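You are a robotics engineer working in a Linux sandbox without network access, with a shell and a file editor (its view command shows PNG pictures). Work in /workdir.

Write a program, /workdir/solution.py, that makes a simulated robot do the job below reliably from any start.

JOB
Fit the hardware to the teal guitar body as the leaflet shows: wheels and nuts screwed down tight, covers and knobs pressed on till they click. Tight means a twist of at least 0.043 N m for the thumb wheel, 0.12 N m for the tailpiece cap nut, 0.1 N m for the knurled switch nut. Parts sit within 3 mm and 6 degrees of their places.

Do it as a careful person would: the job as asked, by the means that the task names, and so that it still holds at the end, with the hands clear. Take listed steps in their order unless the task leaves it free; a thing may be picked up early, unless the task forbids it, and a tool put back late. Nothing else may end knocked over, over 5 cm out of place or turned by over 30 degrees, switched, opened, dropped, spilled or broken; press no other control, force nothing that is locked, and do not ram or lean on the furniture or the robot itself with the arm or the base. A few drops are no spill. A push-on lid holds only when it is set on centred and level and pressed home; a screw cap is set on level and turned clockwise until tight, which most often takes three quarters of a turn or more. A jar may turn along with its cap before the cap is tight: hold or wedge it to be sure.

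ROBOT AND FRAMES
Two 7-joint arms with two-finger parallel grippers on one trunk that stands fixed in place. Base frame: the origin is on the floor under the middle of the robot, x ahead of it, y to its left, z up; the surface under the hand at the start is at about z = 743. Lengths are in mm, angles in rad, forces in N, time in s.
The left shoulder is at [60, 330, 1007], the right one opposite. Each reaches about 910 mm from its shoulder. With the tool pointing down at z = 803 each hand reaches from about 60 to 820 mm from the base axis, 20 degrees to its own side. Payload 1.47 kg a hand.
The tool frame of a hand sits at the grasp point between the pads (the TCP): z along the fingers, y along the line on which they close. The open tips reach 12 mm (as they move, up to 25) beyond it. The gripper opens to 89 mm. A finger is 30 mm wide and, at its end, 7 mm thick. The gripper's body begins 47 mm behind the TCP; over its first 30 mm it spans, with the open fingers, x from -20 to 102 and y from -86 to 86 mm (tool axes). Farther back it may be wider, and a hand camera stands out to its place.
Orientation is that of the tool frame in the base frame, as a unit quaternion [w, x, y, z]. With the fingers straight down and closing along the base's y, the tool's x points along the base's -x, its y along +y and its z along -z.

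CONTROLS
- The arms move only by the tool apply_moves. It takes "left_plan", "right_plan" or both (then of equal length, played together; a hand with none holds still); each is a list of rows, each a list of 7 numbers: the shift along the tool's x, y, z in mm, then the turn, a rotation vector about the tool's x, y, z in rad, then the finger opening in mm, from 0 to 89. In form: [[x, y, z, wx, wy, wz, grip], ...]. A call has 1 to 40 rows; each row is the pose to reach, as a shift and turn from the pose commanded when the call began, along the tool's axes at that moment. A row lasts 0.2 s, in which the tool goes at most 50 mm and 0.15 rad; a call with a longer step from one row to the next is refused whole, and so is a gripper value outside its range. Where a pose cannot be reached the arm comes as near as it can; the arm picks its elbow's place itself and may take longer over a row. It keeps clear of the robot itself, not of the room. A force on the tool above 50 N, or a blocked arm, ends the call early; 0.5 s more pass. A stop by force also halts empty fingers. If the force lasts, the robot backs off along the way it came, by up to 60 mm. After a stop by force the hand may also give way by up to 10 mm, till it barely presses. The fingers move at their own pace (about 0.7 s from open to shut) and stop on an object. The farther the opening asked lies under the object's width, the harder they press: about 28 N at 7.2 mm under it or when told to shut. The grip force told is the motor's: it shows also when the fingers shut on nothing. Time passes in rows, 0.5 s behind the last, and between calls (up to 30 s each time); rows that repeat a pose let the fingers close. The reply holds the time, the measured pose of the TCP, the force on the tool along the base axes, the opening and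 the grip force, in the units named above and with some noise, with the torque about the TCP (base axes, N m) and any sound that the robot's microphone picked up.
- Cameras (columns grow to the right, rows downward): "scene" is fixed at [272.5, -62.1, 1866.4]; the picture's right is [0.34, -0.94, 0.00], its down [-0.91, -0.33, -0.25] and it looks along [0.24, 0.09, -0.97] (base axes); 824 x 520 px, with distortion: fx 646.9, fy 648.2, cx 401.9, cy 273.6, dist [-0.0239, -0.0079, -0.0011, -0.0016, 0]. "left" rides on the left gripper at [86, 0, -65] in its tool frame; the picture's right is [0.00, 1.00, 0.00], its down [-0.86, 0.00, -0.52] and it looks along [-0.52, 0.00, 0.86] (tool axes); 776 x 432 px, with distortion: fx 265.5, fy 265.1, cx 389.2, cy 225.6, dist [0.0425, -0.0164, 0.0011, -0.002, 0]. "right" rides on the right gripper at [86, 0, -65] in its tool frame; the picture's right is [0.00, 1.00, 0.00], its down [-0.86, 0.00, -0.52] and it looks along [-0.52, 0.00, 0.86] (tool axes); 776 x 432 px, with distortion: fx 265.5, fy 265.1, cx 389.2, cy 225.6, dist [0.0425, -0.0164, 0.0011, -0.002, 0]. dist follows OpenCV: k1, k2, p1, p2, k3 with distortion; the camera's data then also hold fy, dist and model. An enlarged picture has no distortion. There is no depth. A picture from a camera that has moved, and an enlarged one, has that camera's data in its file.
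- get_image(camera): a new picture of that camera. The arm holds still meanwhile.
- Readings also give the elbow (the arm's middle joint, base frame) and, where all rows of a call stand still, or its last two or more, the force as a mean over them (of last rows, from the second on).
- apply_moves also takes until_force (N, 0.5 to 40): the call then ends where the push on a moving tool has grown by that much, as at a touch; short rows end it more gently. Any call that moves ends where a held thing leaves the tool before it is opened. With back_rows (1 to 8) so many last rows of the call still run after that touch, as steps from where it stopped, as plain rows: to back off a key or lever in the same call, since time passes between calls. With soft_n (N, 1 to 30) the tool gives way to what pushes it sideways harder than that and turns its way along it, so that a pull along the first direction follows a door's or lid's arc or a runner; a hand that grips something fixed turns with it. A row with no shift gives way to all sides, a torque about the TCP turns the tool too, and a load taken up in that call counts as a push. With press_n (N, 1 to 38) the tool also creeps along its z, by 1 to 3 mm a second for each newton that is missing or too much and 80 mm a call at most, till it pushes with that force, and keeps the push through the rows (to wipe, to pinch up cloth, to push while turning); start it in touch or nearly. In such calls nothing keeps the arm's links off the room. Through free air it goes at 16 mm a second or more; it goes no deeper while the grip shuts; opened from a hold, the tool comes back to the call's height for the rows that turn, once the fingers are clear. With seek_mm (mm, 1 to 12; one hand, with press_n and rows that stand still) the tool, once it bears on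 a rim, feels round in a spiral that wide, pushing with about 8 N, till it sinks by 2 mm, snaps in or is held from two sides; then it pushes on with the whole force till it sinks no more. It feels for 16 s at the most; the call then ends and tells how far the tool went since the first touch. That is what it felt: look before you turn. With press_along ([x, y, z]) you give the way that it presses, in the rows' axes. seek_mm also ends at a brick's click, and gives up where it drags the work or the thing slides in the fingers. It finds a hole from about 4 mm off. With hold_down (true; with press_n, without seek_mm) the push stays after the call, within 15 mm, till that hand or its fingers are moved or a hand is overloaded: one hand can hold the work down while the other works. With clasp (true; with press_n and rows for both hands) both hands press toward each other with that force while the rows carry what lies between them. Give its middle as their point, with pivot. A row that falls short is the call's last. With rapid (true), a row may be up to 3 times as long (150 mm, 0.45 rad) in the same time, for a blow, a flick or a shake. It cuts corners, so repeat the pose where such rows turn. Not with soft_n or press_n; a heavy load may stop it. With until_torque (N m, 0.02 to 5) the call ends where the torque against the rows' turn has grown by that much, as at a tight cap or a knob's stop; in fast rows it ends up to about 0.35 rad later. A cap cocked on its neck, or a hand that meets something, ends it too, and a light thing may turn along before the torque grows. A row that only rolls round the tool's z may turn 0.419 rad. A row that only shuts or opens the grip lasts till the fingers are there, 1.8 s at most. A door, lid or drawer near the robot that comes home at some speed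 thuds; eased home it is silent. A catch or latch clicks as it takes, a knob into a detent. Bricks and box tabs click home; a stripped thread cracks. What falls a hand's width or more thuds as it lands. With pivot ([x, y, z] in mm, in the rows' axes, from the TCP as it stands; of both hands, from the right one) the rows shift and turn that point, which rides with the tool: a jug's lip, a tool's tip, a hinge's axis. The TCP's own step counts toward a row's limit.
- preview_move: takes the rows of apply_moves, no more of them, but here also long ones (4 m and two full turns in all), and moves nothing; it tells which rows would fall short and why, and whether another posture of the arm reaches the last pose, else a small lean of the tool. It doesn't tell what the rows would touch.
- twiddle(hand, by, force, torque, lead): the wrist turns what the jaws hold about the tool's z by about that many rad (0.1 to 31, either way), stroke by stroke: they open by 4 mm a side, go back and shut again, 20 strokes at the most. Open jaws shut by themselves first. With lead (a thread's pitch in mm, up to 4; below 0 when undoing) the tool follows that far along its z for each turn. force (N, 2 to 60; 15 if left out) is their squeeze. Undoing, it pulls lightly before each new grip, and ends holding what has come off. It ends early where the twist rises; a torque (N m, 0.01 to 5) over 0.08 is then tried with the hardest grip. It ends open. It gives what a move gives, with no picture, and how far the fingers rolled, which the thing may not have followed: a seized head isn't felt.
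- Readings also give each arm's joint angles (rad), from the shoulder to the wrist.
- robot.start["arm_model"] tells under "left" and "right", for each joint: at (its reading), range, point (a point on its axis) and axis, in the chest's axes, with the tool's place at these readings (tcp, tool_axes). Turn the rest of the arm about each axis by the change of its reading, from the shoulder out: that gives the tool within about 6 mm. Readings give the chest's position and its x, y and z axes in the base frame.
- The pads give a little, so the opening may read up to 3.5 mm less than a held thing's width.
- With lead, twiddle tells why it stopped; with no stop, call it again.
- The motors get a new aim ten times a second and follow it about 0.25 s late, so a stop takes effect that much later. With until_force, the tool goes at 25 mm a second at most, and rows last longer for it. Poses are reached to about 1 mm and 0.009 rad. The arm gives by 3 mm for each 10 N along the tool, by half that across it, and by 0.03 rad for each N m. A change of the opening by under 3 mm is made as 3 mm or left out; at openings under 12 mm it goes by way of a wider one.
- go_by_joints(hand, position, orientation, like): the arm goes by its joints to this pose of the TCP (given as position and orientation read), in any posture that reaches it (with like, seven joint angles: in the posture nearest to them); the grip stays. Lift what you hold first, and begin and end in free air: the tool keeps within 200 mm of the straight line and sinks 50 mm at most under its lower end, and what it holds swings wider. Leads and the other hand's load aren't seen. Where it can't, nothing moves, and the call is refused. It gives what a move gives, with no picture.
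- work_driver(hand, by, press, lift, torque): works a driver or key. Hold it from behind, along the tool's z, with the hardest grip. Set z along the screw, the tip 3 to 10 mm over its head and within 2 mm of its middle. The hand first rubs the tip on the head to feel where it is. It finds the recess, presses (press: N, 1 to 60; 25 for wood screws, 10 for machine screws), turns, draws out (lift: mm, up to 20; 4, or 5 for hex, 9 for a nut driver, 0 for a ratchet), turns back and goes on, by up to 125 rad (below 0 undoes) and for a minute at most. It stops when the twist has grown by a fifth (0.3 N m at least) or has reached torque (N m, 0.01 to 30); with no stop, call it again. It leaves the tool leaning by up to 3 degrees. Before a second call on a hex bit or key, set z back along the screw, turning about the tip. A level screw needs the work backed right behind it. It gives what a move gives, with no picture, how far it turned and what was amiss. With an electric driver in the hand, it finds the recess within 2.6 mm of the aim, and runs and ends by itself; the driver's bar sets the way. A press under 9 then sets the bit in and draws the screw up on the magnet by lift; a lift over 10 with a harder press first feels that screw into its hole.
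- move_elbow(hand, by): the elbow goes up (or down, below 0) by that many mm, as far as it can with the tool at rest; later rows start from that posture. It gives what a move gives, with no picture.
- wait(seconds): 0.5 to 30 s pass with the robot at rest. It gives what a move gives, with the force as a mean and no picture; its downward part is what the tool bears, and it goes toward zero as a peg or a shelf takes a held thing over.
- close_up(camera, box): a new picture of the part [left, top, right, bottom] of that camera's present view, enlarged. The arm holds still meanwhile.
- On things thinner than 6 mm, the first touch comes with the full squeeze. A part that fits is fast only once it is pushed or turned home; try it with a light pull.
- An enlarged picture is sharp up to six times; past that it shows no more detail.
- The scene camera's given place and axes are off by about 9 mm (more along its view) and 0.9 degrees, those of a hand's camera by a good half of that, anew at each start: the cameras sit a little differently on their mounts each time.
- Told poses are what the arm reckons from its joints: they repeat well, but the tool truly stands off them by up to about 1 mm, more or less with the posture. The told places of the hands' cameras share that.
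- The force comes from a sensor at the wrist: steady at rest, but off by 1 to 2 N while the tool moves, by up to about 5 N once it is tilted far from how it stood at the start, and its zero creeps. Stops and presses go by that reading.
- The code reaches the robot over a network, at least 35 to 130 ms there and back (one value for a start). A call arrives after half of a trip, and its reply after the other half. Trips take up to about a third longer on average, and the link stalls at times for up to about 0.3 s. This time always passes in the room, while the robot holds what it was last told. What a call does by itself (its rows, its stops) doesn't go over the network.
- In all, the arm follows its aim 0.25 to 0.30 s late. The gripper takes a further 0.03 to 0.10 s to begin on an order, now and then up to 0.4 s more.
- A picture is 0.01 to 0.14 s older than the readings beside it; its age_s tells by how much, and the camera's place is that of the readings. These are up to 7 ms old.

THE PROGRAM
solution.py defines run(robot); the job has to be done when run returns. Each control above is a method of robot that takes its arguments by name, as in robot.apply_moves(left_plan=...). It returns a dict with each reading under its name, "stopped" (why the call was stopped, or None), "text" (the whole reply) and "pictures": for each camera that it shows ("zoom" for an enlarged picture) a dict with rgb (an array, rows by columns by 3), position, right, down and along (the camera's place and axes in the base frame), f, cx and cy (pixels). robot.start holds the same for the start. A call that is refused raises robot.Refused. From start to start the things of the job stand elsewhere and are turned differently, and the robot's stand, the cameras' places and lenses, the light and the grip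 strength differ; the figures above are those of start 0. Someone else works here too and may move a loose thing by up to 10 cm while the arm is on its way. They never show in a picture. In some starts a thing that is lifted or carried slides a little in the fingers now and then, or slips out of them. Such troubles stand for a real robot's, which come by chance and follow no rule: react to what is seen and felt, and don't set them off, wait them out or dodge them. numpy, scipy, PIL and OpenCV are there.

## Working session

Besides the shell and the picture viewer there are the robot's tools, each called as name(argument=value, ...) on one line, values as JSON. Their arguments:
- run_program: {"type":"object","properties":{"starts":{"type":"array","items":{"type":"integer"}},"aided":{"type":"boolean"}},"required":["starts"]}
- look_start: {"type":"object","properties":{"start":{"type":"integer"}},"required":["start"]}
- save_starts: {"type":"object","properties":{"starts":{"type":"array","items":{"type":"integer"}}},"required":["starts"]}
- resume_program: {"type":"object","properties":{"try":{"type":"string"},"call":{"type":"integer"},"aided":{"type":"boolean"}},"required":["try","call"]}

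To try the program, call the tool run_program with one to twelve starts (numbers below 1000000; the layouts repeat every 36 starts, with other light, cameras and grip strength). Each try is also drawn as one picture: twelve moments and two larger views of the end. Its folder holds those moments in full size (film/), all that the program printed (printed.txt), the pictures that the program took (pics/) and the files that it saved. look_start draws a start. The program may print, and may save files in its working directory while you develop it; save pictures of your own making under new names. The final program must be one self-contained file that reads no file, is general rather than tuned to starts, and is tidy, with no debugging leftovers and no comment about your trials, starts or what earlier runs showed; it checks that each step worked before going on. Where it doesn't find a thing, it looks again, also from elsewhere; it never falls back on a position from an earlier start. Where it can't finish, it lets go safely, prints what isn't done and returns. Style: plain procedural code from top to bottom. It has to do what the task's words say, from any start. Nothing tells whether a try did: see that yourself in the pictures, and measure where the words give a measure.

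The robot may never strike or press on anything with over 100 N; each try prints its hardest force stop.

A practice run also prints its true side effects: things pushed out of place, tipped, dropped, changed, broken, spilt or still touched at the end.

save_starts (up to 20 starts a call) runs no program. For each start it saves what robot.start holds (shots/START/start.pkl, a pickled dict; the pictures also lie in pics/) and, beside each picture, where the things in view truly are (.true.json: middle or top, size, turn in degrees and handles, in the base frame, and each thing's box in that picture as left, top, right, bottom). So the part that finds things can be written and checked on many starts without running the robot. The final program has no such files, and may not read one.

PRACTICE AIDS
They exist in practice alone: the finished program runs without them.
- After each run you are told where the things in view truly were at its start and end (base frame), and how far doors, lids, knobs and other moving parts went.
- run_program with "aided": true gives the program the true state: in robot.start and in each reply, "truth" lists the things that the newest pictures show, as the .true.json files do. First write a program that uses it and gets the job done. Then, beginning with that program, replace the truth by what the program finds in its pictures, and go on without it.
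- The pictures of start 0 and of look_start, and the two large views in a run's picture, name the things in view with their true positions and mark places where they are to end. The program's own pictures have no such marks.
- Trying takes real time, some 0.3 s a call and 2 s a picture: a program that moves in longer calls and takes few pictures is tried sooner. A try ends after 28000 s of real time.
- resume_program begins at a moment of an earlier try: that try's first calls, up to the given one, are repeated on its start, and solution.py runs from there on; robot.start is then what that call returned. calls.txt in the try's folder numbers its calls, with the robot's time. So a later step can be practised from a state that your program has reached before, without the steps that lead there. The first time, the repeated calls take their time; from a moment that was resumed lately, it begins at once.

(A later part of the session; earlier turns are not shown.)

```bash
cd /workdir && cat p4.py p5.py
```

```text
# ---------------------------------------------------------------- finding the body and the surroundings

BODY_PLAN = joined(*[FITTINGS[at] for at in CAVITIES], NECK_POCKET, mark(OUTLINE, 0, spacing=8))
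TABLE_BOX = (150, 900, -520, 620)


def body_shape():
    """The body with all that is fitted to it so far."""
    return joined(NECK_POCKET, *FITTINGS.values(), *[carried(PARTS[p.kind].shape, p.on_body) for p in S.fitted])


def body_in(view):
    """The body's pose in a wide picture, or None."""
    z = 786 if S.body is None else S.body[2, 3]
    shape = body_shape()
    for _, T in candidates(flattened(view, z, TABLE_BOX, 2.5), BODY_PLAN, 0, np.arange(-np.pi, np.pi, 0.03), 2, 0.3):
        T = fit([view], shape, T, (10, 10, 10, 0.01, 0.01, 0.05), (6, 5, 4, 3, 2, 1.5))
        share, count = agreement(view, shape, T)
        if share > 0.55 and count > 150:
            return T
    return None


def find_body(hand):
    """Look for the body from above the table, from one place after another."""
    for x, y in ((560, -60), (520, 120), (560, -220), (650, 0), (430, 0)):
        travel(hand, any_heading(hand, (x, y, 1030)))
        T = body_in(look(hand))
        if T is not None:
            return T
    raise Setback("the guitar body is not to be seen")


def body_near(view, shape):
    """The body's pose in a picture from a camera whose mount is not yet known, or None."""
    found = []
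    for z in (0, -7, 7, -14, 14):
        nearby = np.array([shifted(S.body, (x, y, z)) for x in np.arange(-24, 25, 1.5) for y in np.arange(-24, 25, 1.5)])
        T = fit([view], shape, best_of(view, shape, nearby, 4), (10, 10, 10, 0.02, 0.02, 0.03), (4, 4, 3, 3, 2, 1.5, 1))
        found.append((agreement(view, shape, T)[0], T))
        if found[-1][0] > 0.78:
            break
    share, T = max(found, key=lambda one: one[0])
    return T if share > 0.6 else None


def calibrate(hand):
    """Find how the camera truly sits on the hand: turn the wrist above the body, then touch its top once."""
    use(hand)
    spot = apply(S.body, (0, 70, 115))
    shape, views = body_shape(), []
    ahead = bearing(hand, frame(spot)) - np.pi
    for place, turn in ((apply(S.body, (0, -40, 115)), 0), (spot, 0), (spot, -2.1), (spot, 2.1)):
        travel(hand, [pointing_down(place, ahead + turn * share) for share in (1, 0.8, 0.6)], opening=89)
        view = look(hand, apply(S.tool[hand], [(30, -165, 115), (30, 165, 115)]))
        T = body_near(view, shape)
        if T is None:
            raise Setback("the body's edges are not where they were")
        view.from_body = inv(T) @ view.camera
        views.append(view)

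    def misfit(x):
        body, mount = S.body @ frame(x[:3], x[3:6]), frame(x[6:9], x[9:])
        gaps = [inv(body @ view.from_body) @ view.told @ mount for view in views]
        return np.concatenate([np.r_[G[:3, 3], 150 * turn_of(G)] for G in gaps] + [x[6:] / MOUNT_SLACK * 0.1])

    x = least_squares(misfit, np.zeros(12), x_scale=[1, 1, 1, 0.01, 0.01, 0.01] * 2).x
    for view in views:
        view.camera = view.told @ frame(x[6:9], x[9:])
    body = fit(views, shape, S.body @ frame(x[:3], x[3:6]), (10, 10, 10, 0.02, 0.02, 0.03), (1.5, 1, 0.8),
               mount_slack=MOUNT_SLACK)
    if min(agreement(view, shape, body)[0] for view in views) < 0.6:
        raise Setback("the pictures of the body do not agree")
    above = pointing_down(apply(body, (0, 70, 25 + 22)), ahead)
    S.opening[hand] = 19
    move(hand, pointing_down(spot, ahead), step=20)
    move(hand, above, step=20, rest=1)
    if not lower(hand, 44, force=2, step=1):
        raise Setback("the fingers did not feel the body's top")
    pause(hand)
    touch = apply(S.tool[hand], (0, 0, tip_reach(width(hand))))
    move(hand, above, step=10)
    higher = apply(inv(body), touch)[2] * UP
    S.mount[hand] = inv(views[0].tool) @ shifted(views[0].camera, higher)
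    S.body = shifted(body, higher)


def find_leaflet(view):
    """The white leaflet leans back behind the body. Tells how clearly its foot and sides show, and its pose."""
    up, half = np.array([np.sin(LEAFLET.lean), 0, np.cos(LEAFLET.lean)]), LEAFLET.width / 2
    foot = [((0, y, 0) + 4 * up, (-7, y, 0)) for y in np.linspace(8 - half, half - 8, 24)]
    sides = [((0, side * (half - 5), 0) + h * up, (0, side * (half + 5), 0) + h * up)
             for side in (-1, 1) for h in np.linspace(8, 200, 12)]
    pairs = np.array(foot + sides)
    red = np.where(unblocked(view), np.log(cv2.blur(view.rgb[..., 0], (2, 2)) + np.float32(30)), np.nan)
    places = np.array([(S.body[0, 3] + x, S.body[1, 3] + y, table_z())
                       for x in np.arange(150, 391, 4) for y in np.arange(-150, 151, 5)])
    found = []
    for yaw in np.arange(-0.3, 0.31, 0.02):
        pixels = project(view, places[:, None, None] + apply(level((0, 0, 0), yaw), pairs))
        inside, outside = (np.where(in_picture(view, pixels[:, :, k]), sample(red, pixels[:, :, k]), np.nan) for k in (0, 1))
        paper = inside > np.nanpercentile(red, 85)
        score = np.nansum(np.where(paper, np.minimum(inside - outside, 0.3), 0 * inside - 0.15), axis=1) / 0.3 / len(pairs)
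        found.append((score.max(), level(places[score.argmax()], yaw)))
    return max(found, key=lambda one: one[0])


def find_wall(view):
    """The wall stands along the table's left edge. Tells its y, or None."""
    x, y = S.body[:2, 3]
    flat = flattened(view, table_z(), (x, x + 350, y + 400, y + 850), 3)
    rgb = sample(view.rgb, flat.pixels) + 10.0
    blueness = np.ma.median(np.ma.array(np.log(rgb[..., 2] / rgb[..., 0]), mask=~flat.valid), axis=0)
    drop = (blueness[:-6] - blueness[6:]).filled(0)
    if drop.max() < 0.15:
        return None
    return flat.origin[1] + flat.cell * (np.median(np.flatnonzero(drop > 0.6 * drop.max())) + 3)


def find_mat(view):
    T = level(apply(S.body, (0, 20, -BODY_HEIGHT)), yaw_of(S.body))
    nearby = np.array([shifted(T, (x, y, 0)) for x in np.arange(-110, 111, 4) for y in np.arange(-110, 111, 4)])
    T = fit([view], MAT.shape, best_of(view, MAT.shape, nearby, 2), (10, 10, 0.3, 0.001, 0.001, 0.1), (6, 4, 3, 2))
    return T if agreement(view, MAT.shape, T)[0] > 0.45 else None


def find_board(view):
    flat = flattened(view, table_z(), TABLE_BOX, 2)
    for _, T in candidates(flat, BOARD.shape, BOARD.height, np.arange(0, np.pi, 0.04), 1, 0.55):
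        return fit([view], BOARD.shape, T, (5, 5, 0.3, 0.001, 0.001, 0.05), (3, 2, 1.5))
    return None


def note_surroundings(view):
    """Whatever of mat, peg board, leaflet and wall shows in a wide picture and is not known yet."""
    S.mat = find_mat(view) if S.mat is None else S.mat
    S.board = S.board if (board := find_board(view)) is None else board
    clearness, leaflet = find_leaflet(view)
    if clearness > max(0.4, S.leaflet_clearness):
        S.leaflet, S.leaflet_clearness = leaflet, clearness
    if not S.wall_seen and (wall := find_wall(view)) is not None:
        S.wall, S.wall_seen = wall, True


# ---------------------------------------------------------------- finding the parts

PEDESTALS = {"switch ring": 7, "switch nut": 5}  # how high these two stand on the peg board
SMALL = [kind for kind in PARTS if is_round(kind) and kind != "black knob"]
LONG = [kind for kind in PARTS if not is_round(kind)]


def new_part(kind, pose, clearness, on_body=None):
    return Bag(kind=kind, pose=pose, clearness=clearness, on_body=on_body)


def covers(part, place, margin):
    x, y, _ = apply(inv(pose_of(part)), place)
    size = PARTS[part.kind]
    return abs(x) < size.length / 2 + margin and abs(y) < size.width / 2 + margin


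def levels_under(kind, T):
    """The heights at which a part may rest there."""
    outline = np.r_[footprint(kind, 1), [(0, 0)]]
    at = cells(apply(T, np.c_[outline, np.zeros(len(outline))]))
    levels = [float(z) for z in np.unique(ground_map()[at[:, 0], at[:, 1]])]
    if kind in PEDESTALS and any(abs(z - table_z() - BOARD.height) < 0.5 for z in levels):
        levels.append(table_z() + BOARD.height + PEDESTALS[kind])
    return levels


def leaning(view, kind, T, z):
    """Settle a part that may lean on a step, with its lowest point at z. None if nothing would bear it there."""
    size, spin = PARTS[kind], 1e-4 if is_round(kind) else 0.1
    T = fit([view], size.shape, T, (5, 5, 2.5, 0.15, 0.15, spin), (1.5, 1, 0.8, 0.6))
    outline = footprint(kind) / (2 if kind == "thumb wheel" else 1)
    sight = T[:3, 3] - view.camera[:3, 3]
    T = shifted(T, sight / sight[2] * (z - apply(T, np.c_[outline, np.zeros(len(outline))])[:, 2].min()))
    T = fit([view], size.shape, T, (5, 5, 0.3, 0.02, 0.02, spin), (0.8, 0.6, 0.5, 0.4))
    gap = headroom(ground_map(), T, [(0, 0, 0)])
    return T if kind in PEDESTALS or -1.5 < gap < 1.2 + 0.6 * size.length * tilt_of(T) else None


def sightings(view, kind, near, radius):
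    """The ways in which a part of this kind could lie near that pose in a close-up, as (agreement, pose)."""
    size, found = PARTS[kind], []
    yaws = [0] if is_round(kind) else yaw_of(near) + np.arange(-0.3, 0.31, 0.03)
    (x, y, _), half = near[:3, 3], radius + size.length / 2 + size.height + 4
    for z in levels_under(kind, near):
        flat = flattened(view, z, (x - half, x + half, y - half, y + half), 0.5 if is_round(kind) else 0.7)
        for _, T in candidates(flat, size.shape, size.face, yaws, 2, 0.15):
            if apart(T, near) > radius:
                continue
            if levels_under(kind, T) == [z]:
                slack = (5, 5, 0.6, 0.004, 0.004, 1e-4 if is_round(kind) else 0.1)
                T = fit([view], size.shape, T, slack, (1.5, 1, 0.8, 0.6, 0.5, 0.4))
            elif (T := leaning(view, kind, T, z)) is None:
                continue
            share, count = agreement(view, size.shape, T)
            found.append((share * min(1, count / 20), T))
    return found


def knob_kind(view, T):
    red, _, blue = colour_at(view, T, np.c_[circle(10.5), np.full(32, 13.5)])
    return "gold knob" if (red - blue) / (red + blue + 20) > 0.38 else "black knob"


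def examine(hand, kinds, near):
    """Take a close-up of a spot and tell what part, of these kinds, lies there; or None."""
    view = look(hand, corners_of(kinds[0], near, 14))
    found = [(share, kind, T) for kind in kinds for share, T in sightings(view, kind, near, 16)]
    share, kind, T = max(found, key=lambda one: one[0], default=(0, None, None))
    if share < 0.53:
        return None
    return new_part(knob_kind(view, T) if "knob" in kind else kind, T, share)


def spots_in(view):
    """Where a wide picture may show a part, as (kinds, pose): long parts first, and the likeliest first."""
    (x, y, z), spots = view.camera[:3, 3], []
    reach = 1.1 * (z - table_z())
    box = (max(x - reach, 150), min(x + reach, 920), max(y - reach, -560), min(y + reach, S.wall - 20))
    ground = ground_map()
    for height in (table_z(), S.body[2, 3]):
        flat = flattened(view, height, box, 1.2)
        for kind in LONG + SMALL:
            size = PARTS[kind]
            yaws = [0] if is_round(kind) else np.arange(0, np.pi, 0.07)
            for score, T in candidates(flat, size.shape, size.face, yaws, 20, 0.48 if is_round(kind) else 0.4):
                if abs(ground[tuple(cells(T[:3, 3]))] - height) < 20:
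                    spots.append((is_round(kind), -score, kind, T))
    spots.sort(key=lambda spot: spot[:2])
    return [(SMALL if small else [kind] + [k for k in LONG if k != kind], T) for small, _, kind, T in spots]


def explained(T):
    """Whether something known accounts for what shows at this spot."""
    place = T[:3, 3]
    if any(covers(part, place, 5) for part in S.loose + S.fitted):
        return True
    if S.leaflet is not None:
        x, y, _ = apply(inv(S.leaflet), place)
        if x > 0 and abs(y) < LEAFLET.width / 2:
            return True
    on_body = apply(inv(S.body), place)
    return on_body[2] > -20 and any(norm(on_body[:2] - at) < 9 for at in FITTINGS)


def still_loose(kind):
    """How many parts of this kind must be lying about."""
    taken = S.fitted + [part for part in S.held.values() if part is not None]
    return sum(step.kind == kind for step in STEPS) - sum(part.kind == kind for part in taken)


def forget(part):
    S.loose = [one for one in S.loose if one is not part]


def survey(hand):
    """Note the surroundings and every loose part that the hand's camera sees from where it is."""
    view = look(hand)
    note_surroundings(view)
    examined = []
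    for kinds, T in spots_in(view):
        if not explained(T) and not any(kinds[0] in same and apart(T, there) < 14 for same, there in examined):
            examined.append((kinds, T))
            part = examine(hand, kinds, T)
            if part is not None and not any(covers(one, part.pose[:3, 3], 0) for one in S.loose + S.fitted):
                S.loose.append(part)
    for kind in PARTS:
        for part in loose(kind)[still_loose(kind):]:
            if part.clearness < 0.75:
                forget(part)


def loose(kind):
    """The loose parts of this kind that are known, the clearest first."""
    return sorted((part for part in S.loose if part.kind == kind), key=lambda part: -part.clearness)


VIEWPOINTS = {"right": [(400, -210), (620, -210), (620, 20)], "left": [(640, 150), (650, 310), (430, 300)]}
MORE_VIEWPOINTS = [(380, 130, 1010), (540, 260, 960), (380, -20, 1010), (380, -300, 1010), (540, -280, 960), (660, -100, 960)]


def survey_from(hand, x, y, z=1010):
    use(hand)
    travel(hand, any_heading(hand, (x, y, z), pitch=0.3), opening=89)
    survey(hand)


def search(places, found):
    """Survey from one place after another, till found() says that it is enough."""
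    for x, y, z in places:
        if found():
            break
        x, y = np.clip(x, 380, 660), np.clip(y, -330, S.wall - 190)
        try:
            survey_from("left" if y > 90 else "right", x, y, z)
        except NoWay:
            continue


def find(kind):
    """A loose part of this kind. If none is known, look for it: around where one was lost, then all over."""
    x, y = S.lost_at
    places = [(x + dx, y + dy, 960) for dx, dy in ((0, 0), (70, -70), (-70, 70))]
    search(places + [(x, y, 1010) for hand in HANDS for x, y in VIEWPOINTS[hand]] + MORE_VIEWPOINTS, lambda: loose(kind))
    if not loose(kind):
        raise Stuck(f"the {kind} is not to be found")
    return loose(kind)[0]


def all_found():
    return all(len(loose(kind)) >= still_loose(kind) for kind in PARTS)
```

```bash
cd /workdir && cat p6.py p7.py
```

```text
# ---------------------------------------------------------------- taking a part

def grip_pose(kind, turn, pitch, roll, tips):
    """The tool in the part's frame. A pitched hand takes the part near the low corner of its pads."""
    T = pointing_down((0, 0, 0), turn, pitch, roll)
    return shifted(T, tips * UP - apply(T, (-np.clip(30 * pitch, -7, 7), 0, tip_reach(GRIPS[kind].width))))


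def turns_of(kind):
    """Turns about its own axis that leave a part looking the same."""
    return np.arange(0, 2 * np.pi, np.pi / 12 if is_round(kind) else np.pi)


def strain(hand, T, rise):
    """What it costs the arm to work at T and up to rise above it; None if it cannot."""
    angle = wrist_angle(hand, T)
    if abs(angle) > 2.5 or not within_reach(hand, T) or not within_reach(hand, shifted(T, rise * UP), spare=10):
        return None
    return 4 * abs(angle + 0.4 * (hand == "left"))


def seat_turns(hand, step, in_hand, heights):
    """The turns at which the hand can bring the part to its seat, as (cost, turn), the best first."""
    points, found = gripper_points(GRIPS[step.kind].width + 8), []
    for turn in turns_of(step.kind):
        T = S.body @ level((*step.at, step.taken - 0.5), turn) @ inv(in_hand)
        cost = strain(hand, T, step.entry + 30 - step.taken)
        if cost is not None and headroom(heights, T, points) > 0.3:
            found.append((cost, turn))
    return sorted(found)


def grasps(hand, part, step):
    """The ways for this hand to take the part so that it can also seat it, the best first."""
    grip, T, found = GRIPS[part.kind], pose_of(part), []
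    heights = obstacle_map(without=part)
    maps = {margin: widened(heights, margin) for margin in (1, 2, 4, 7)}
    choices = [(maps[margin], grip.width + gap, np.r_[gripper_points(grip.width + gap), gripper_points(grip.width)], cost)
               for margin, gap, cost in ((7, 14, 0), (4, 12, 6), (2, 8, 16), (1, 5, 40))]
    for pitch in (0, 0.15, -0.15, 0.3, -0.3, 0.45, -0.45, 0.6, -0.6):
        if sum(grasp.cost < 150 * abs(pitch) for grasp in found) > 5:
            break
        seats = seat_turns(hand, step, inv(grip_pose(part.kind, 0, pitch, 0, grip.low + 1)), maps[2])
        for turn in turns_of(part.kind) if seats else []:
            for roll in (0,) if is_round(part.kind) else (0, 0.12, -0.12, 0.24, -0.24):
                tool = T @ grip_pose(part.kind, turn, pitch, roll, grip.low)
                cost = strain(hand, tool, 70)
                for heights, opening, points, tightness in choices if cost is not None else []:
                    rise = max(0, 0.8 - headroom(heights, tool, points))
                    if rise <= grip.high - grip.low:
                        found.append(Bag(cost=cost + seats[0][0] + 150 * abs(pitch) + 400 * abs(roll) + tightness + 5 * rise,
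                                         turn=turn, pitch=pitch, opening=round(opening + 25 * abs(roll), 1),
                                         tool=grip_pose(part.kind, turn, pitch, roll, grip.low + rise)))
    best = {}
    for grasp in sorted(found, key=lambda grasp: grasp.cost):
        best.setdefault((grasp.turn, grasp.pitch), grasp)
    return list(best.values())[:10]


def above(part, grasp, gap):
    """The grasp's tool pose, drawn up till the finger tips are gap above the part."""
    return shifted(pose_of(part) @ grasp.tool, (PARTS[part.kind].height - GRIPS[part.kind].low + gap) * UP)


def see_again(hand, part, radius):
    """Correct a loose part's pose from close by, and tell by how much. A part that is gone is forgotten."""
    before = part.pose
    view = look(hand, corners_of(part.kind, before, radius))
    share, T = max(sightings(view, part.kind, before, radius), key=lambda one: one[0], default=(0, None))
    if share < 0.5 or ("knob" in part.kind and knob_kind(view, T) != part.kind):
        forget(part)
        S.lost_at = before[:2, 3]
        raise Setback(f"the {part.kind} is not where it was")
    part.pose, part.clearness = T, max(share, part.clearness)
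    change = inv(before) @ T
    return norm(change[:3, 3]) + 50 * norm(turn_of(change))


def approach(part, step):
    """Bring the hand that suits best above the part. Tells the hand and its grasp."""
    options = {hand: grasps(hand, part, step) for hand in HANDS}
    able = [hand for hand in HANDS if options[hand]]
    for hand in sorted(able, key=lambda hand: options[hand][0].cost + 12 * (hand == "left")):
        use(hand)
        try:
            k = travel(hand, [above(part, grasp, 40) for grasp in options[hand]], opening=options[hand][0].opening + 10)
        except NoWay:
            continue
        return hand, options[hand][k]
    forget(part)
    S.lost_at = part.pose[:2, 3]
    raise Setback(f"no hand can get at the {part.kind}")


def take(part, step):
    """Pick the part up. Tells with which hand."""
    grip = GRIPS[part.kind]
    for _ in range(3):
        hand, grasp = approach(part, step)
        if see_again(hand, part, 14) < 7:
            break
    S.opening[hand] = grasp.opening
    settle_on(hand, above(part, grasp, 4), within=1.5)
    if see_again(hand, part, 7) > 5:
        raise Setback(f"the {part.kind} has moved")
    settle_on(hand, above(part, grasp, 2))
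    z = (part.pose @ grasp.tool)[2, 3]
    for _ in range(2):
        if S.aimed[hand][2, 3] - z < 0.3 or not lower(hand, S.aimed[hand][2, 3] - z):
            break
    else:
        rise(hand, 1.2)
    if S.tool[hand][2, 3] - z > grip.high - grip.low + 1.2:
        forget(part)
        S.lost_at = part.pose[:2, 3]
        raise Setback(f"a finger met something beside the {part.kind}")
    set_opening(hand, round(grip.width - 8, 1))
    pause(hand)
    if abs(width(hand) - grip.width + 0.5) > 2.5:
        shut = width(hand)
        set_opening(hand, grasp.opening)
        raise Setback(f"the fingers shut to {shut:.1f} mm, which is not the {part.kind}")
    in_hand = inv(grip_pose(part.kind, 0, grasp.pitch, 0, 0))
    in_hand[:3, 3] = apply(inv(S.tool[hand]), part.pose[:3, 3]) * (1, 0, 1)
    forget(part)
    S.held[hand], S.in_hand[hand] = part, in_hand
    if rise(hand, 20, step=5)["stopped"]:
        raise Setback(f"the {part.kind} did not come up")
    return hand


def check_hold(hand):
    """Make sure that the part is still between the fingers."""
    kind = S.held[hand].kind
    if width(hand) < GRIPS[kind].width - 4.5:
        S.held[hand], S.lost_at = None, S.tool[hand][:2, 3]
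        raise Setback(f"the {kind} has slipped out of the fingers")


def let_go(hand):
    kind = S.held[hand].kind
    S.held[hand], S.lost_at = None, S.tool[hand][:2, 3]
    set_opening(hand, round(GRIPS[kind].width + 8, 1))
    rise(hand, 35)


def lay_aside(hand):
    """Lay the held part on a bare stretch of the body's top."""
    part, to_tool = S.held[hand], inv(S.in_hand[hand])
    poses = [S.body @ level((*CLEARING, 15), turn) for turn in np.arange(0, 2 * np.pi, np.pi / 6)]
    poses = [T for T in poses if strain(hand, T @ to_tool, 20) is not None]
    poses.sort(key=lambda T: strain(hand, T @ to_tool, 20) + 40 * abs(np.sin(yaw_of(inv(S.body) @ T))))
    T = poses[travel(hand, [T @ to_tool for T in poses])]
    for _ in range(2):
        lower(hand, held_height(hand) + 2)
    let_go(hand)
    S.loose.append(new_part(part.kind, T @ frame(-15 * UP), part.clearness))


# ---------------------------------------------------------------- seating a part

def see_body(hand):
    """Correct the body's pose from a wide picture; tell by how much it was off at the worst."""
    view, shape = look(hand), body_shape()
    view.blockers += held_solids(hand)
    T = fit([view], shape, S.body, (3, 3, 1, 0.002, 0.002, 0.02), (4, 3, 2, 1.5, 1, 0.8), level(S.body[:3, 3], yaw_of(S.body)))
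    if agreement(view, shape, T)[0] < 0.6:
        S.body = find_body(hand)
        return np.inf
    change, S.body = inv(S.body) @ T, T
    return norm(change[:2, 3]) + 150 * abs(yaw_of(change))


def held_solids(hand):
    part = S.held[hand]
    if part is None:
        return []
    size = PARTS[part.kind]
    hull = loft(footprint(part.kind, 0.8), [(1, -0.8), (1, size.height + 0.5)], spacing=99)
    return carried(hull, S.tool[hand] @ S.in_hand[hand]).solids


def see_in_hand(hand, view):
    """Correct the held part's pose in the fingers. It may have slid or tipped between the pads."""
    kind = S.held[hand].kind
    shape, spin = PARTS[kind].shape, 1e-4 if is_round(kind) else 0.02
    expected = view.tool @ S.in_hand[hand]
    T = fit([view], shape, expected, (2, 0.6, 0.4, 0.01, 0.03, spin), (1.2, 1, 0.8, 0.6, 0.5, 0.4))
    share = agreement(view, shape, T)[0]
    if share < 0.55 or apart(T, expected) > 1.2:
        found = [(share, T)]
        for z in (0, -3, -6, 3):
            nearby = np.array([expected @ frame((x, 0, z), (0, tip, 0)) for x in np.arange(-12, 12.1, 0.4)
                               for tip in np.arange(-0.4, 0.41, 0.05)])
            T = fit([view], shape, best_of(view, shape, nearby, 2), (3, 0.6, 3, 0.03, 0.1, spin), (1.2, 1, 0.8, 0.6, 0.5, 0.4))
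            found.append((agreement(view, shape, T)[0], T))
        share, T = max(found, key=lambda one: one[0])
    S.last_share = share
    if share < 0.45:
        raise Setback(f"the {kind} does not sit in the fingers as it should")
    S.in_hand[hand] = inv(view.tool) @ T


def aim(hand, step):
    """Measure the held part and its seat in one close-up."""
    check_hold(hand)
    seat = S.body @ level((*step.at, 0), yaw_of(inv(S.body) @ S.tool[hand] @ S.in_hand[hand]))
    view = look(hand, np.r_[corners_of(step.kind, S.tool[hand] @ S.in_hand[hand], 5), corners_of(step.kind, seat, 3)])
    see_in_hand(hand, view)
    view.blockers += held_solids(hand)
    S.body = fit([view], body_shape(), S.body, (0.6, 0.6, 0.1, 2e-4, 2e-4, 2e-4), (1, 0.8, 0.6, 0.5))


def over_seat(hand, step, turn, z, off=(0, 0)):
    """The tool pose that holds the part's underside z above the body at its seat."""
    return S.body @ level((*np.add(step.at, off), z), turn) @ inv(S.in_hand[hand])


def held_height(hand):
    return apply(inv(S.body), (S.tool[hand] @ S.in_hand[hand])[:3, 3])[2]


def bring(hand, step):
    """Carry the part to above its seat. Tells how it is turned there."""
    for _ in range(3):
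        turns = [turn for _, turn in seat_turns(hand, step, S.in_hand[hand], widened(obstacle_map(), 2))][:10]
        turn = turns[travel(hand, [over_seat(hand, step, turn, step.entry + 14) for turn in turns])]
        if see_body(hand) < 8:
            return turn
    raise Setback("the guitar body does not lie still")


def ease_down(hand, step):
    """Lower the part on its seat and give way where the seat guides it. Tells whether the seat has taken it."""
    points, heights = gripper_points(GRIPS[step.kind].width + 8), obstacle_map()
    free, stalls = force_on(hand), 0
    for _ in range(7):
        before = held_height(hand)
        touched = lower(hand, min(before - step.home + 2, headroom(heights, S.tool[hand], points) - 0.5), force=3.5)
        check_hold(hand)
        stalls += before - held_height(hand) < 0.8
        if not touched or stalls > (held_height(hand) > step.taken) or held_height(hand) < step.home + 0.7:
            break
        sideways = (force_on(hand) - free) * (1, 1, 0)
        if norm(sideways) > 2:
            move(hand, shifted(S.aimed[hand], 0.25 * sideways), until_force=10)
    return held_height(hand) < step.taken


def catch_thread(hand):
    """Give the held part a little turn clockwise and try it with a light pull. Tells whether the thread holds it."""
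    start = S.aimed[hand]
    axis = frame((start @ S.in_hand[hand])[:3, 3])
    turns = [axis @ frame((0, 0, -0.5), -angle * UP) @ inv(axis) @ start for angle in np.arange(1, 6) * 0.12]
    play(hand, turns + turns[-1:], until_force=12)
    before = force_on(hand)
    rise(hand, 2.5)
    check_hold(hand)
    return force_on(hand)[2] < min(before[2], 0) - 2


NUDGES = [(0, 0), (0, 0), (0.5, 0), (-0.5, 0), (0, 0.5), (0, -0.5), (0.9, 0), (-0.9, 0)]


def seat(hand, step):
    """Set the held part on its seat, press it till it clicks if it is of that sort, and let go."""
    turn = bring(hand, step)
    aim(hand, step)
    for nudge in NUDGES:
        settle_on(hand, over_seat(hand, step, turn, step.entry + 4), within=1.5)
        aim(hand, step)
        settle_on(hand, over_seat(hand, step, turn, step.entry + 1.5, nudge), within=0.4)
        if ease_down(hand, step) and (not step.thread or catch_thread(hand)):
            break
        rise(hand, step.entry + 4 - held_height(hand), step=3)
    else:
        raise Setback(f"the {step.kind} does not go on")
    if step.clicks:
        press(hand)
    let_go(hand)


def press(hand):
    """Press straight down, harder and harder, till a click is heard."""
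    start, clicks = S.tool[hand], S.clicks
    for force in (15, 25, 34):
        reply = play(hand, [S.aimed[hand]] * 6, press_n=force, press_along=[float(k) for k in -S.aimed[hand][2, :3]])
        if S.clicks > clicks or reply["stopped"] or start[2, 3] - S.tool[hand][2, 3] > 12:
            break


# ---------------------------------------------------------------- checking and making fast

def hand_over(step, z, opening):
    """Bring a hand upright over the seat, its finger tips z above the body. Tells which hand.

    Screwing swings the elbow about, so it falls to the right hand, which is far from the wall.
    """
    for hand in ("right", "left") if step.thread else sorted(HANDS, key=lambda one: S.tool[one][2, 3]):
        place = apply(S.body, (*step.at, z + tip_reach(opening)))
        goals = [pointing_down(place, yaw_of(S.body) + turn) for turn in turns_of(step.kind)]
        goals = [T for T in goals if strain(hand, shifted(T, -z * UP), z) is not None]
        goals.sort(key=lambda T: strain(hand, T, 0) + 3 * abs(wrap(yaw_of(T) - yaw_of(S.tool[hand]))))
        if goals:
            use(hand)
            try:
                travel(hand, goals[:8], opening=opening)
            except NoWay:
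                continue
            return hand
    raise Setback(f"no hand gets over the seat of the {step.kind}")


def inspect(step):
    """Look at a seat. Tells the hand, and the part's pose on the body if the part is on that seat."""
    size = PARTS[step.kind]
    for _ in range(3):
        hand = hand_over(step, max(step.entry, step.taken + size.height) + 15, min(size.width + 30, 89))
        if see_body(hand) < 8:
            break
    seat_pose = S.body @ frame((*step.at, step.home))
    view = look(hand, np.r_[corners_of(step.kind, seat_pose, 8), corners_of(step.kind, shifted(seat_pose, 10 * UP), 8)])
    found = []
    for rise in np.arange(0, min(step.entry, step.taken + 6) - step.home + 0.1, 1.5):
        spin = 1e-4 if is_round(step.kind) else 0.02
        T = fit([view], size.shape, seat_pose @ frame(rise * UP), (0.15, 0.15, 2, 0.03, 0.03, spin), (1.2, 1, 0.8, 0.6, 0.5, 0.4))
        found.append((agreement(view, size.shape, T)[0], T))
    share, T = max(found, key=lambda one: one[0])
    S.last_share = share
    return hand, inv(S.body) @ T if share > 0.5 else None


def is_home(step, T):
    return T is not None and abs(T[2, 3] - step.home) < (1.4 if step.thread else 2) and tilt_of(T) < 0.08


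def upright_at(step, z, heading):
    """The tool pose upright over the seat, with the TCP z above the body."""
    return pointing_down(apply(S.body, (*step.at, z)), heading)


def screw(hand, step, T):
    """Turn the part that sits on its thread at T till it is tight. Tells whether the twist rose as asked."""
    grip, thread = GRIPS[step.kind], step.thread
    S.opening[hand] = round(grip.width + 8, 1)
    heading, reach = yaw_of(S.aimed[hand]), thread.tips + tip_reach(grip.width)
    height = PARTS[step.kind].height + 2
    settle_on(hand, upright_at(step, T[2, 3] + reach + height, heading))
    if lower(hand, height) and S.tool[hand][2, 3] > upright_at(step, T[2, 3] + reach + 1, 0)[2, 3]:
        raise Setback(f"a finger met something beside the {step.kind}")
    for _ in range(thread.turns + 2):
        reply = call("twiddle", hand=hand, by=2 * np.pi, force=15, torque=thread.torque, lead=thread.lead)
        S.aimed[hand], tight = S.tool[hand], "rose to the torque" in reply["text"]
        if tight or reply["stopped"]:
            break
        z = max(step.home + reach - 0.5, apply(inv(S.body), S.tool[hand][:3, 3])[2])
        settle_on(hand, upright_at(step, z, heading), within=1.2)
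    rise(hand, 35)
    return tight


def push_home(hand, step, T):
    """Press on the part that sits on its seat at T with the tips of the shut fingers."""
    S.opening[hand] = 12
    top = T[2, 3] + PARTS[step.kind].height + tip_reach(12)
    settle_on(hand, upright_at(step, top + 5, yaw_of(S.aimed[hand])))
    if lower(hand, 10):
        press(hand)
    rise(hand, 35)
```

```bash
cd /workdir && cat p9.py log.py mk ld.py tr
```

```text
# ---------------------------------------------------------------- the job

def begin(robot):
    start = robot.start
    S.robot, S.readings, S.arm_model = robot, start, start["arm_model"]
    S.chest = frame(start["chest position"], turn_of(np.transpose(start["chest axes"])))
    S.tool = {hand: tool_in(start, hand) for hand in HANDS}
    S.aimed = dict(S.tool)
    S.opening = {hand: 89 for hand in HANDS}
    S.held = {hand: None for hand in HANDS}
    S.in_hand = {}
    S.lens = {hand: view_of(start["pictures"][hand]) for hand in HANDS}
    S.mount = {hand: inv(S.tool[hand]) @ S.lens[hand].told for hand in HANDS}
    S.body = S.mat = S.board = S.leaflet = None
    S.leaflet_clearness = 0
    S.wall, S.wall_seen = SHOULDER["left"][1] + 150, False
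    S.loose, S.fitted = [], []
    S.lost_at = (550, 200)
    S.clicks = 0


def first_view(hand):
    start = S.robot.start
    return hand_view(hand, start["pictures"][hand], tool_in(start, hand), start[hand + "_grip_width"])


def get_bearings():
    """Find the body, calibrate both hand cameras on it, and find the parts and what stands around."""
    S.body = body_in(first_view("right"))
    for hand in ("right", "left"):
        for attempt in range(3):
            try:
                if S.body is None or attempt:
                    use(hand)
                    S.body = find_body(hand)
                calibrate(hand)
                break
            except Setback as why:
                print(why)
        else:
            raise Stuck(f"the {hand} camera cannot be calibrated on the guitar body")
        note_surroundings(first_view(hand))
        search([(x, y, 1010) for x, y in VIEWPOINTS[hand]], lambda: False)
    search(MORE_VIEWPOINTS, all_found)


def holder():
    return next((hand for hand in HANDS if S.held[hand] is not None), None)


def draw_back():
    """After a setback: note a part that has left the fingers, and lift the working hand clear."""
    hand = min(HANDS, key=lambda one: S.tool[one][2, 3])
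    if S.held[hand] is not None:
        pause(hand)
        try:
            check_hold(hand)
        except Setback as why:
            print(why)
    room = headroom(widened(obstacle_map(), 10), S.tool[hand], carried_points(hand, S.opening[hand]))
    if room < 10:
        rise(hand, min(10 - room, 50), step=5)


def fit_part(step):
    """Do one step of the leaflet; after a setback, look how things stand and go on from there."""
    S.clicks, clumsy, near_seat = 0, 0, False
    for attempt in range(12):
        try:
            if attempt:
                draw_back()
            if clumsy >= 2 and holder():
                lay_aside(holder())
                clumsy = 0
            hand, T = inspect(step) if near_seat and not holder() else (None, None)
            if T is None:
                hand = holder() or take(find(step.kind), step)
                S.clicks, near_seat = 0, True
                seat(hand, step)
                hand, T = inspect(step)
            if T is None:
                near_seat = False
                raise Setback(f"the {step.kind} is not on its seat")
            if step.thread:
                if not screw(hand, step, T):
                    raise Setback(f"the {step.kind} is not tight yet")
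                hand, T = inspect(step)
            elif step.clicks and not S.clicks:
                push_home(hand, step, T)
                hand, T = inspect(step)
            if not is_home(step, T):
                raise Setback(f"the {step.kind} is not home")
            S.fitted.append(new_part(step.kind, None, 1, T))
            return
        except Setback as why:
            print(why)
            clumsy += holder() is not None
    raise Stuck(f"the {step.kind} could not be fitted")


def clear_away():
    """Lay down what is held, and take both hands away from the work."""
    for action in (draw_back, lambda: holder() and lay_aside(holder()), lambda: park("right"), lambda: park("left")):
        try:
            action()
        except Setback as why:
            print(why)


def run(robot):
    begin(robot)
    try:
        get_bearings()
        for step in STEPS:
            fit_part(step)
        print("All the hardware is fitted.")
    except Stuck as why:
        print(f"Stopped: {why}. Not fitted: {', '.join(step.kind for step in STEPS[len(S.fitted):])}.")
    clear_away()


import pickle as _pk, time as _tm, inspect as _ins, sys as _sys
LOG=[]; _N=[0]; _TR=[None]; _F=open('trace.txt','w')
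def fmt(T): return f"{np.round(T[:3,3],2).tolist()} {np.round(turn_of(T),3).tolist()}"
_print=print
def note(*a): _print(*a,file=_F,flush=True)
def _where():
    f=_sys._getframe(2); out=[]
    while f and len(out)<4:
        if f.f_code.co_name not in('run','_run','_w','fit_part','resume','go','play','move','<module>','_run_code','_run_module_as_main'): out.append(f.f_code.co_name)
        f=f.f_back
    return '<'.join(out)
_call=call
def call(control,**a):
    try: r=_call(control,**a)
    except Exception as e: note('REFUSED',control,e); raise
    _N[0]+=1; w=_where()
    if r.get('truth') is not None: _TR[0]=r['truth']
    for k,p in (r.get('pictures') or {}).items():
        if 'examine' in w and not KEEP_ALL: continue
        p=dict(p); p['rgb']=cv2.imencode('.png',p['rgb'])[1]; p['hand']=a.get('camera'); p['tag']=w; p['n']=_N[0]; p['mount']=S.mount[a['camera']].copy() if a.get('camera') in S.mount else None
        p['r']={k:v for k,v in S.readings.items() if k not in('pictures','text','arm_model','truth')}; p['truth']=r.get('truth'); p['S']=_pk.dumps(_state()); LOG.append(p)
    h=a.get('hand') or a.get('camera') or ('left' if 'left_plan' in a else 'right')
    if control in('get_image','close_up'):
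        if 'examine' not in w: note(_N[0],control,h,w)
    else:
        extra=' | '.join(l for l in r['text'].split('\n') if not l.startswith(('left','right','chest','time','hardest','stops so')))
        note(_N[0],r['time'],control[:7],h[0],w,r[h+'_position'],'F',r[h+'_wrist_force'],'M',r[h+'_wrist_torque'],'w',r[h+'_grip_width'],'hd',round(yaw_of(S.tool[h]),2),'j3/7',r[h+'_joint angles'][2],r[h+'_joint angles'][6],'gap',round(wall_gap(*arm_at('left',joint_angles('left'))[:2])),extra.replace('the force on the tool changed by as much as was asked; the commanded pose now lies on the row\'s line, as far along as the tool got','TOUCH'))
    return r
KEEP_ALL=False
def _state():
    d={k:v for k,v in S.__dict__.items() if k not in('robot','readings','lens')}
    d['lens']={h:Bag(f=v.f,centre=v.centre,size=v.size) for h,v in S.lens.items()}
    d['readings']={k:v for k,v in S.readings.items() if k not in('pictures','text','arm_model','truth')}
    return d
def checkpoint(tag):
    note('CHECKPOINT',tag,_N[0]); _pk.dump(_state(),open(f'state_{_N[0]}.pkl','wb'))
def restore(robot,path,n):
    S.__dict__.update(_pk.load(open(f'/workdir/{path}/state_{n}.pkl','rb'))); S.robot=robot; _N[0]=n
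def dump(): _pk.dump(LOG,open('log.pkl','wb'))
def _trace(name,after):
    f=globals()[name]
    def _w(*a,**k):
        r=f(*a,**k); note('   >',name,after(r,*a,**k)); return r
    globals()[name]=_w
_trace('see_again',lambda r,h,p,rad:f'{p.kind} change {r:.2f} clear {p.clearness:.2f} {fmt(p.pose)}')
_trace('see_body',lambda r,h:f'change {r:.2f} {fmt(S.body)}')
_trace('aim',lambda r,h,st:f'share {S.last_share:.2f} hand {fmt(S.in_hand[h]@FINGERS_DOWN)} body {fmt(S.body)} part-on-body {fmt(inv(S.body)@S.tool[h]@S.in_hand[h])}')
_trace('ease_down',lambda r,h,st:f'{r} {fmt(inv(S.body)@S.tool[h]@S.in_hand[h])}')
_trace('catch_thread',lambda r,h:f'{r}')
_trace('approach',lambda r,p,st:f'{p.kind} {r[0]} cost {r[1].cost:.0f} pitch {r[1].pitch} opening {r[1].opening} {fmt(p.pose)}')
_trace('inspect',lambda r,st:f'{st.kind} share {S.last_share:.2f} {None if r[1] is None else fmt(r[1])} TRUTH '+str([(t['name'][-6:],t['centre'],t.get('yaw'),t.get('tilt'),t.get('foot_top_z')) for t in (_TR[0] or []) if st.kind.split()[-1] in t['name'] and norm(np.array(t['centre'][:2])-apply(S.body,(*st.at,0))[:2])<20]))
_run=run
def print(*a): _print(round(S.readings['time']),_N[0],*a); note('PRINT',*a)
_fit_part=fit_part
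def fit_part(step):
    checkpoint(f'{len(S.fitted)} {step.kind}'); _fit_part(step); dump()
def resume(robot,path,n,last=16):
    restore(robot,path,n)
    try:
        for step in STEPS[len(S.fitted):last]: fit_part(step)
    except Stuck as why: print('STUCK',why)
    clear_away()
def run(robot):
    try: (go if 'go' in globals() else _run)(robot)
    except Exception as e:
        import traceback; note(traceback.format_exc()); _print('CRASH',repr(e)[:150],[(f.name,f.lineno) for f in traceback.extract_tb(e.__traceback__)][-4:])
    finally: dump()
#!/bin/bash
cd /workdir; cat p1.py p2.py p3.py p4.py $(ls p5.py p6.py p7.py 2>/dev/null) p9.py "$@" > solution.py && python3 -m py_compile solution.py
for f in ('p1','p2','p3','p4','p5','p6','p7','p9','dv'): exec(open(f+'.py').read())
def load(run):
    return {p['n']:p for p in pickle.load(open(f'runs/{run}/log.pkl','rb'))}
def get(L,n):
    p=dict(L[n]); S.__dict__.update(pickle.loads(p['S'])); p['rgb']=cv2.imdecode(p['rgb'],1); h=p['hand']
    if h=='scene': return view_of(p),h
    return hand_view(h,p,S.tool[h],width(h)),h
def fmt(T): return f"{np.round(T[:3,3],2).tolist()} {np.round(turn_of(T),3).tolist()}"
#!/bin/bash
# tr RUN from to : compact trace
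awk -v a=$2 -v b=$3 '{ if ($1 ~ /^[0-9]+$/) n=$1; if (n>=a && n<=b) print }' /workdir/runs/$1/trace.txt | sed -E 's/ apply_m / /; s/ M \[[^]]*\]//; s/ hd .* gap -?[0-9]+//; s/<[a-z_<]*//; s/stopped in row ([0-9]+) \([a-z]+ hand\):/r\1/; s/, /,/g' | grep -v -E '^[0-9]+ (close_up|get_image)' | cut -c1-${4:-200}
```

run_program(starts=[2], aided=true)

```text
start 2: the program ran to its end; ended at 1631 s after 811 calls; force stops 0; side effects: none; picture: runs/026_start2/film.png
truly, at the start (base frame, mm): saddle bridge middle [544.0, 213.0, 746.0], turned 1.0 degrees; tailpiece middle [671.0, 61.0, 746.0], turned 1.0 degrees; switch ring middle [458.0, 250.0, 756.0], turned -91.0 degrees; soapbar pickup middle [304.0, -396.0, 751.0], turned -82.0 degrees; soapbar pickup middle [425.0, -379.0, 751.0], turned -85.0 degrees; knurled switch nut middle [457.0, 200.0, 756.0], turned -91.0 degrees; soapbar cover middle [737.0, 158.0, 747.0], turned -15.0 degrees; thumb wheel middle [459.0, 150.0, 743.0], turned 143.0 degrees; tailpiece cap nut middle [305.0, 239.0, 747.0], turned -106.0 degrees; soapbar cover middle [610.0, -383.0, 747.0], turned -73.0 degrees; thumb wheel middle [304.0, 320.0, 743.0], turned -26.0 degrees; tailpiece cap nut middle [526.0, 369.0, 747.0], turned 137.0 degrees; gold knob middle [354.0, 309.0, 747.0], turned 84.0 degrees; black knob middle [556.0, 318.0, 747.0], turned -167.0 degrees; gold knob middle [265.0, 192.0, 747.0], turned 171.0 degrees; black knob middle [312.0, 199.0, 747.0], turned -9.0 degrees
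truly, at the end (base frame, mm): saddle bridge middle [439.0, -68.0, 799.0], turned -90.0 degrees; tailpiece middle [440.0, -15.0, 794.0], turned 90.0 degrees; switch ring middle [521.0, -214.0, 786.0], turned -137.0 degrees; soapbar pickup middle [440.0, -211.0, 786.0], turned -90.0 degrees; soapbar pickup middle [440.0, -120.0, 786.0], turned -90.0 degrees; knurled switch nut middle [521.0, -215.0, 790.0], turned -144.0 degrees; soapbar cover middle [440.0, -211.0, 793.0], turned -90.0 degrees; thumb wheel middle [477.0, -68.0, 789.0], turned 114.0 degrees; tailpiece cap nut middle [399.0, -15.0, 800.0], turned -149.0 degrees; soapbar cover middle [440.0, -120.0, 793.0], turned -90.0 degrees; thumb wheel middle [403.0, -67.0, 789.0], turned -72.0 degrees; tailpiece cap nut middle [481.0, -16.0, 800.0], turned 81.0 degrees; gold knob middle [335.0, -70.0, 794.0], turned 58.0 degrees; black knob middle [322.0, -21.0, 794.0], turned -168.0 degrees; gold knob middle [333.0, 28.0, 794.0], turned 163.0 degrees; black knob middle [368.0, 66.0, 794.0], turned -13.0 degrees
996 426 the switch ring is not where it was
1387 632 the cover is not home
1408 645 the cover is not home
1627 810 All the hardware is fitted.
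```

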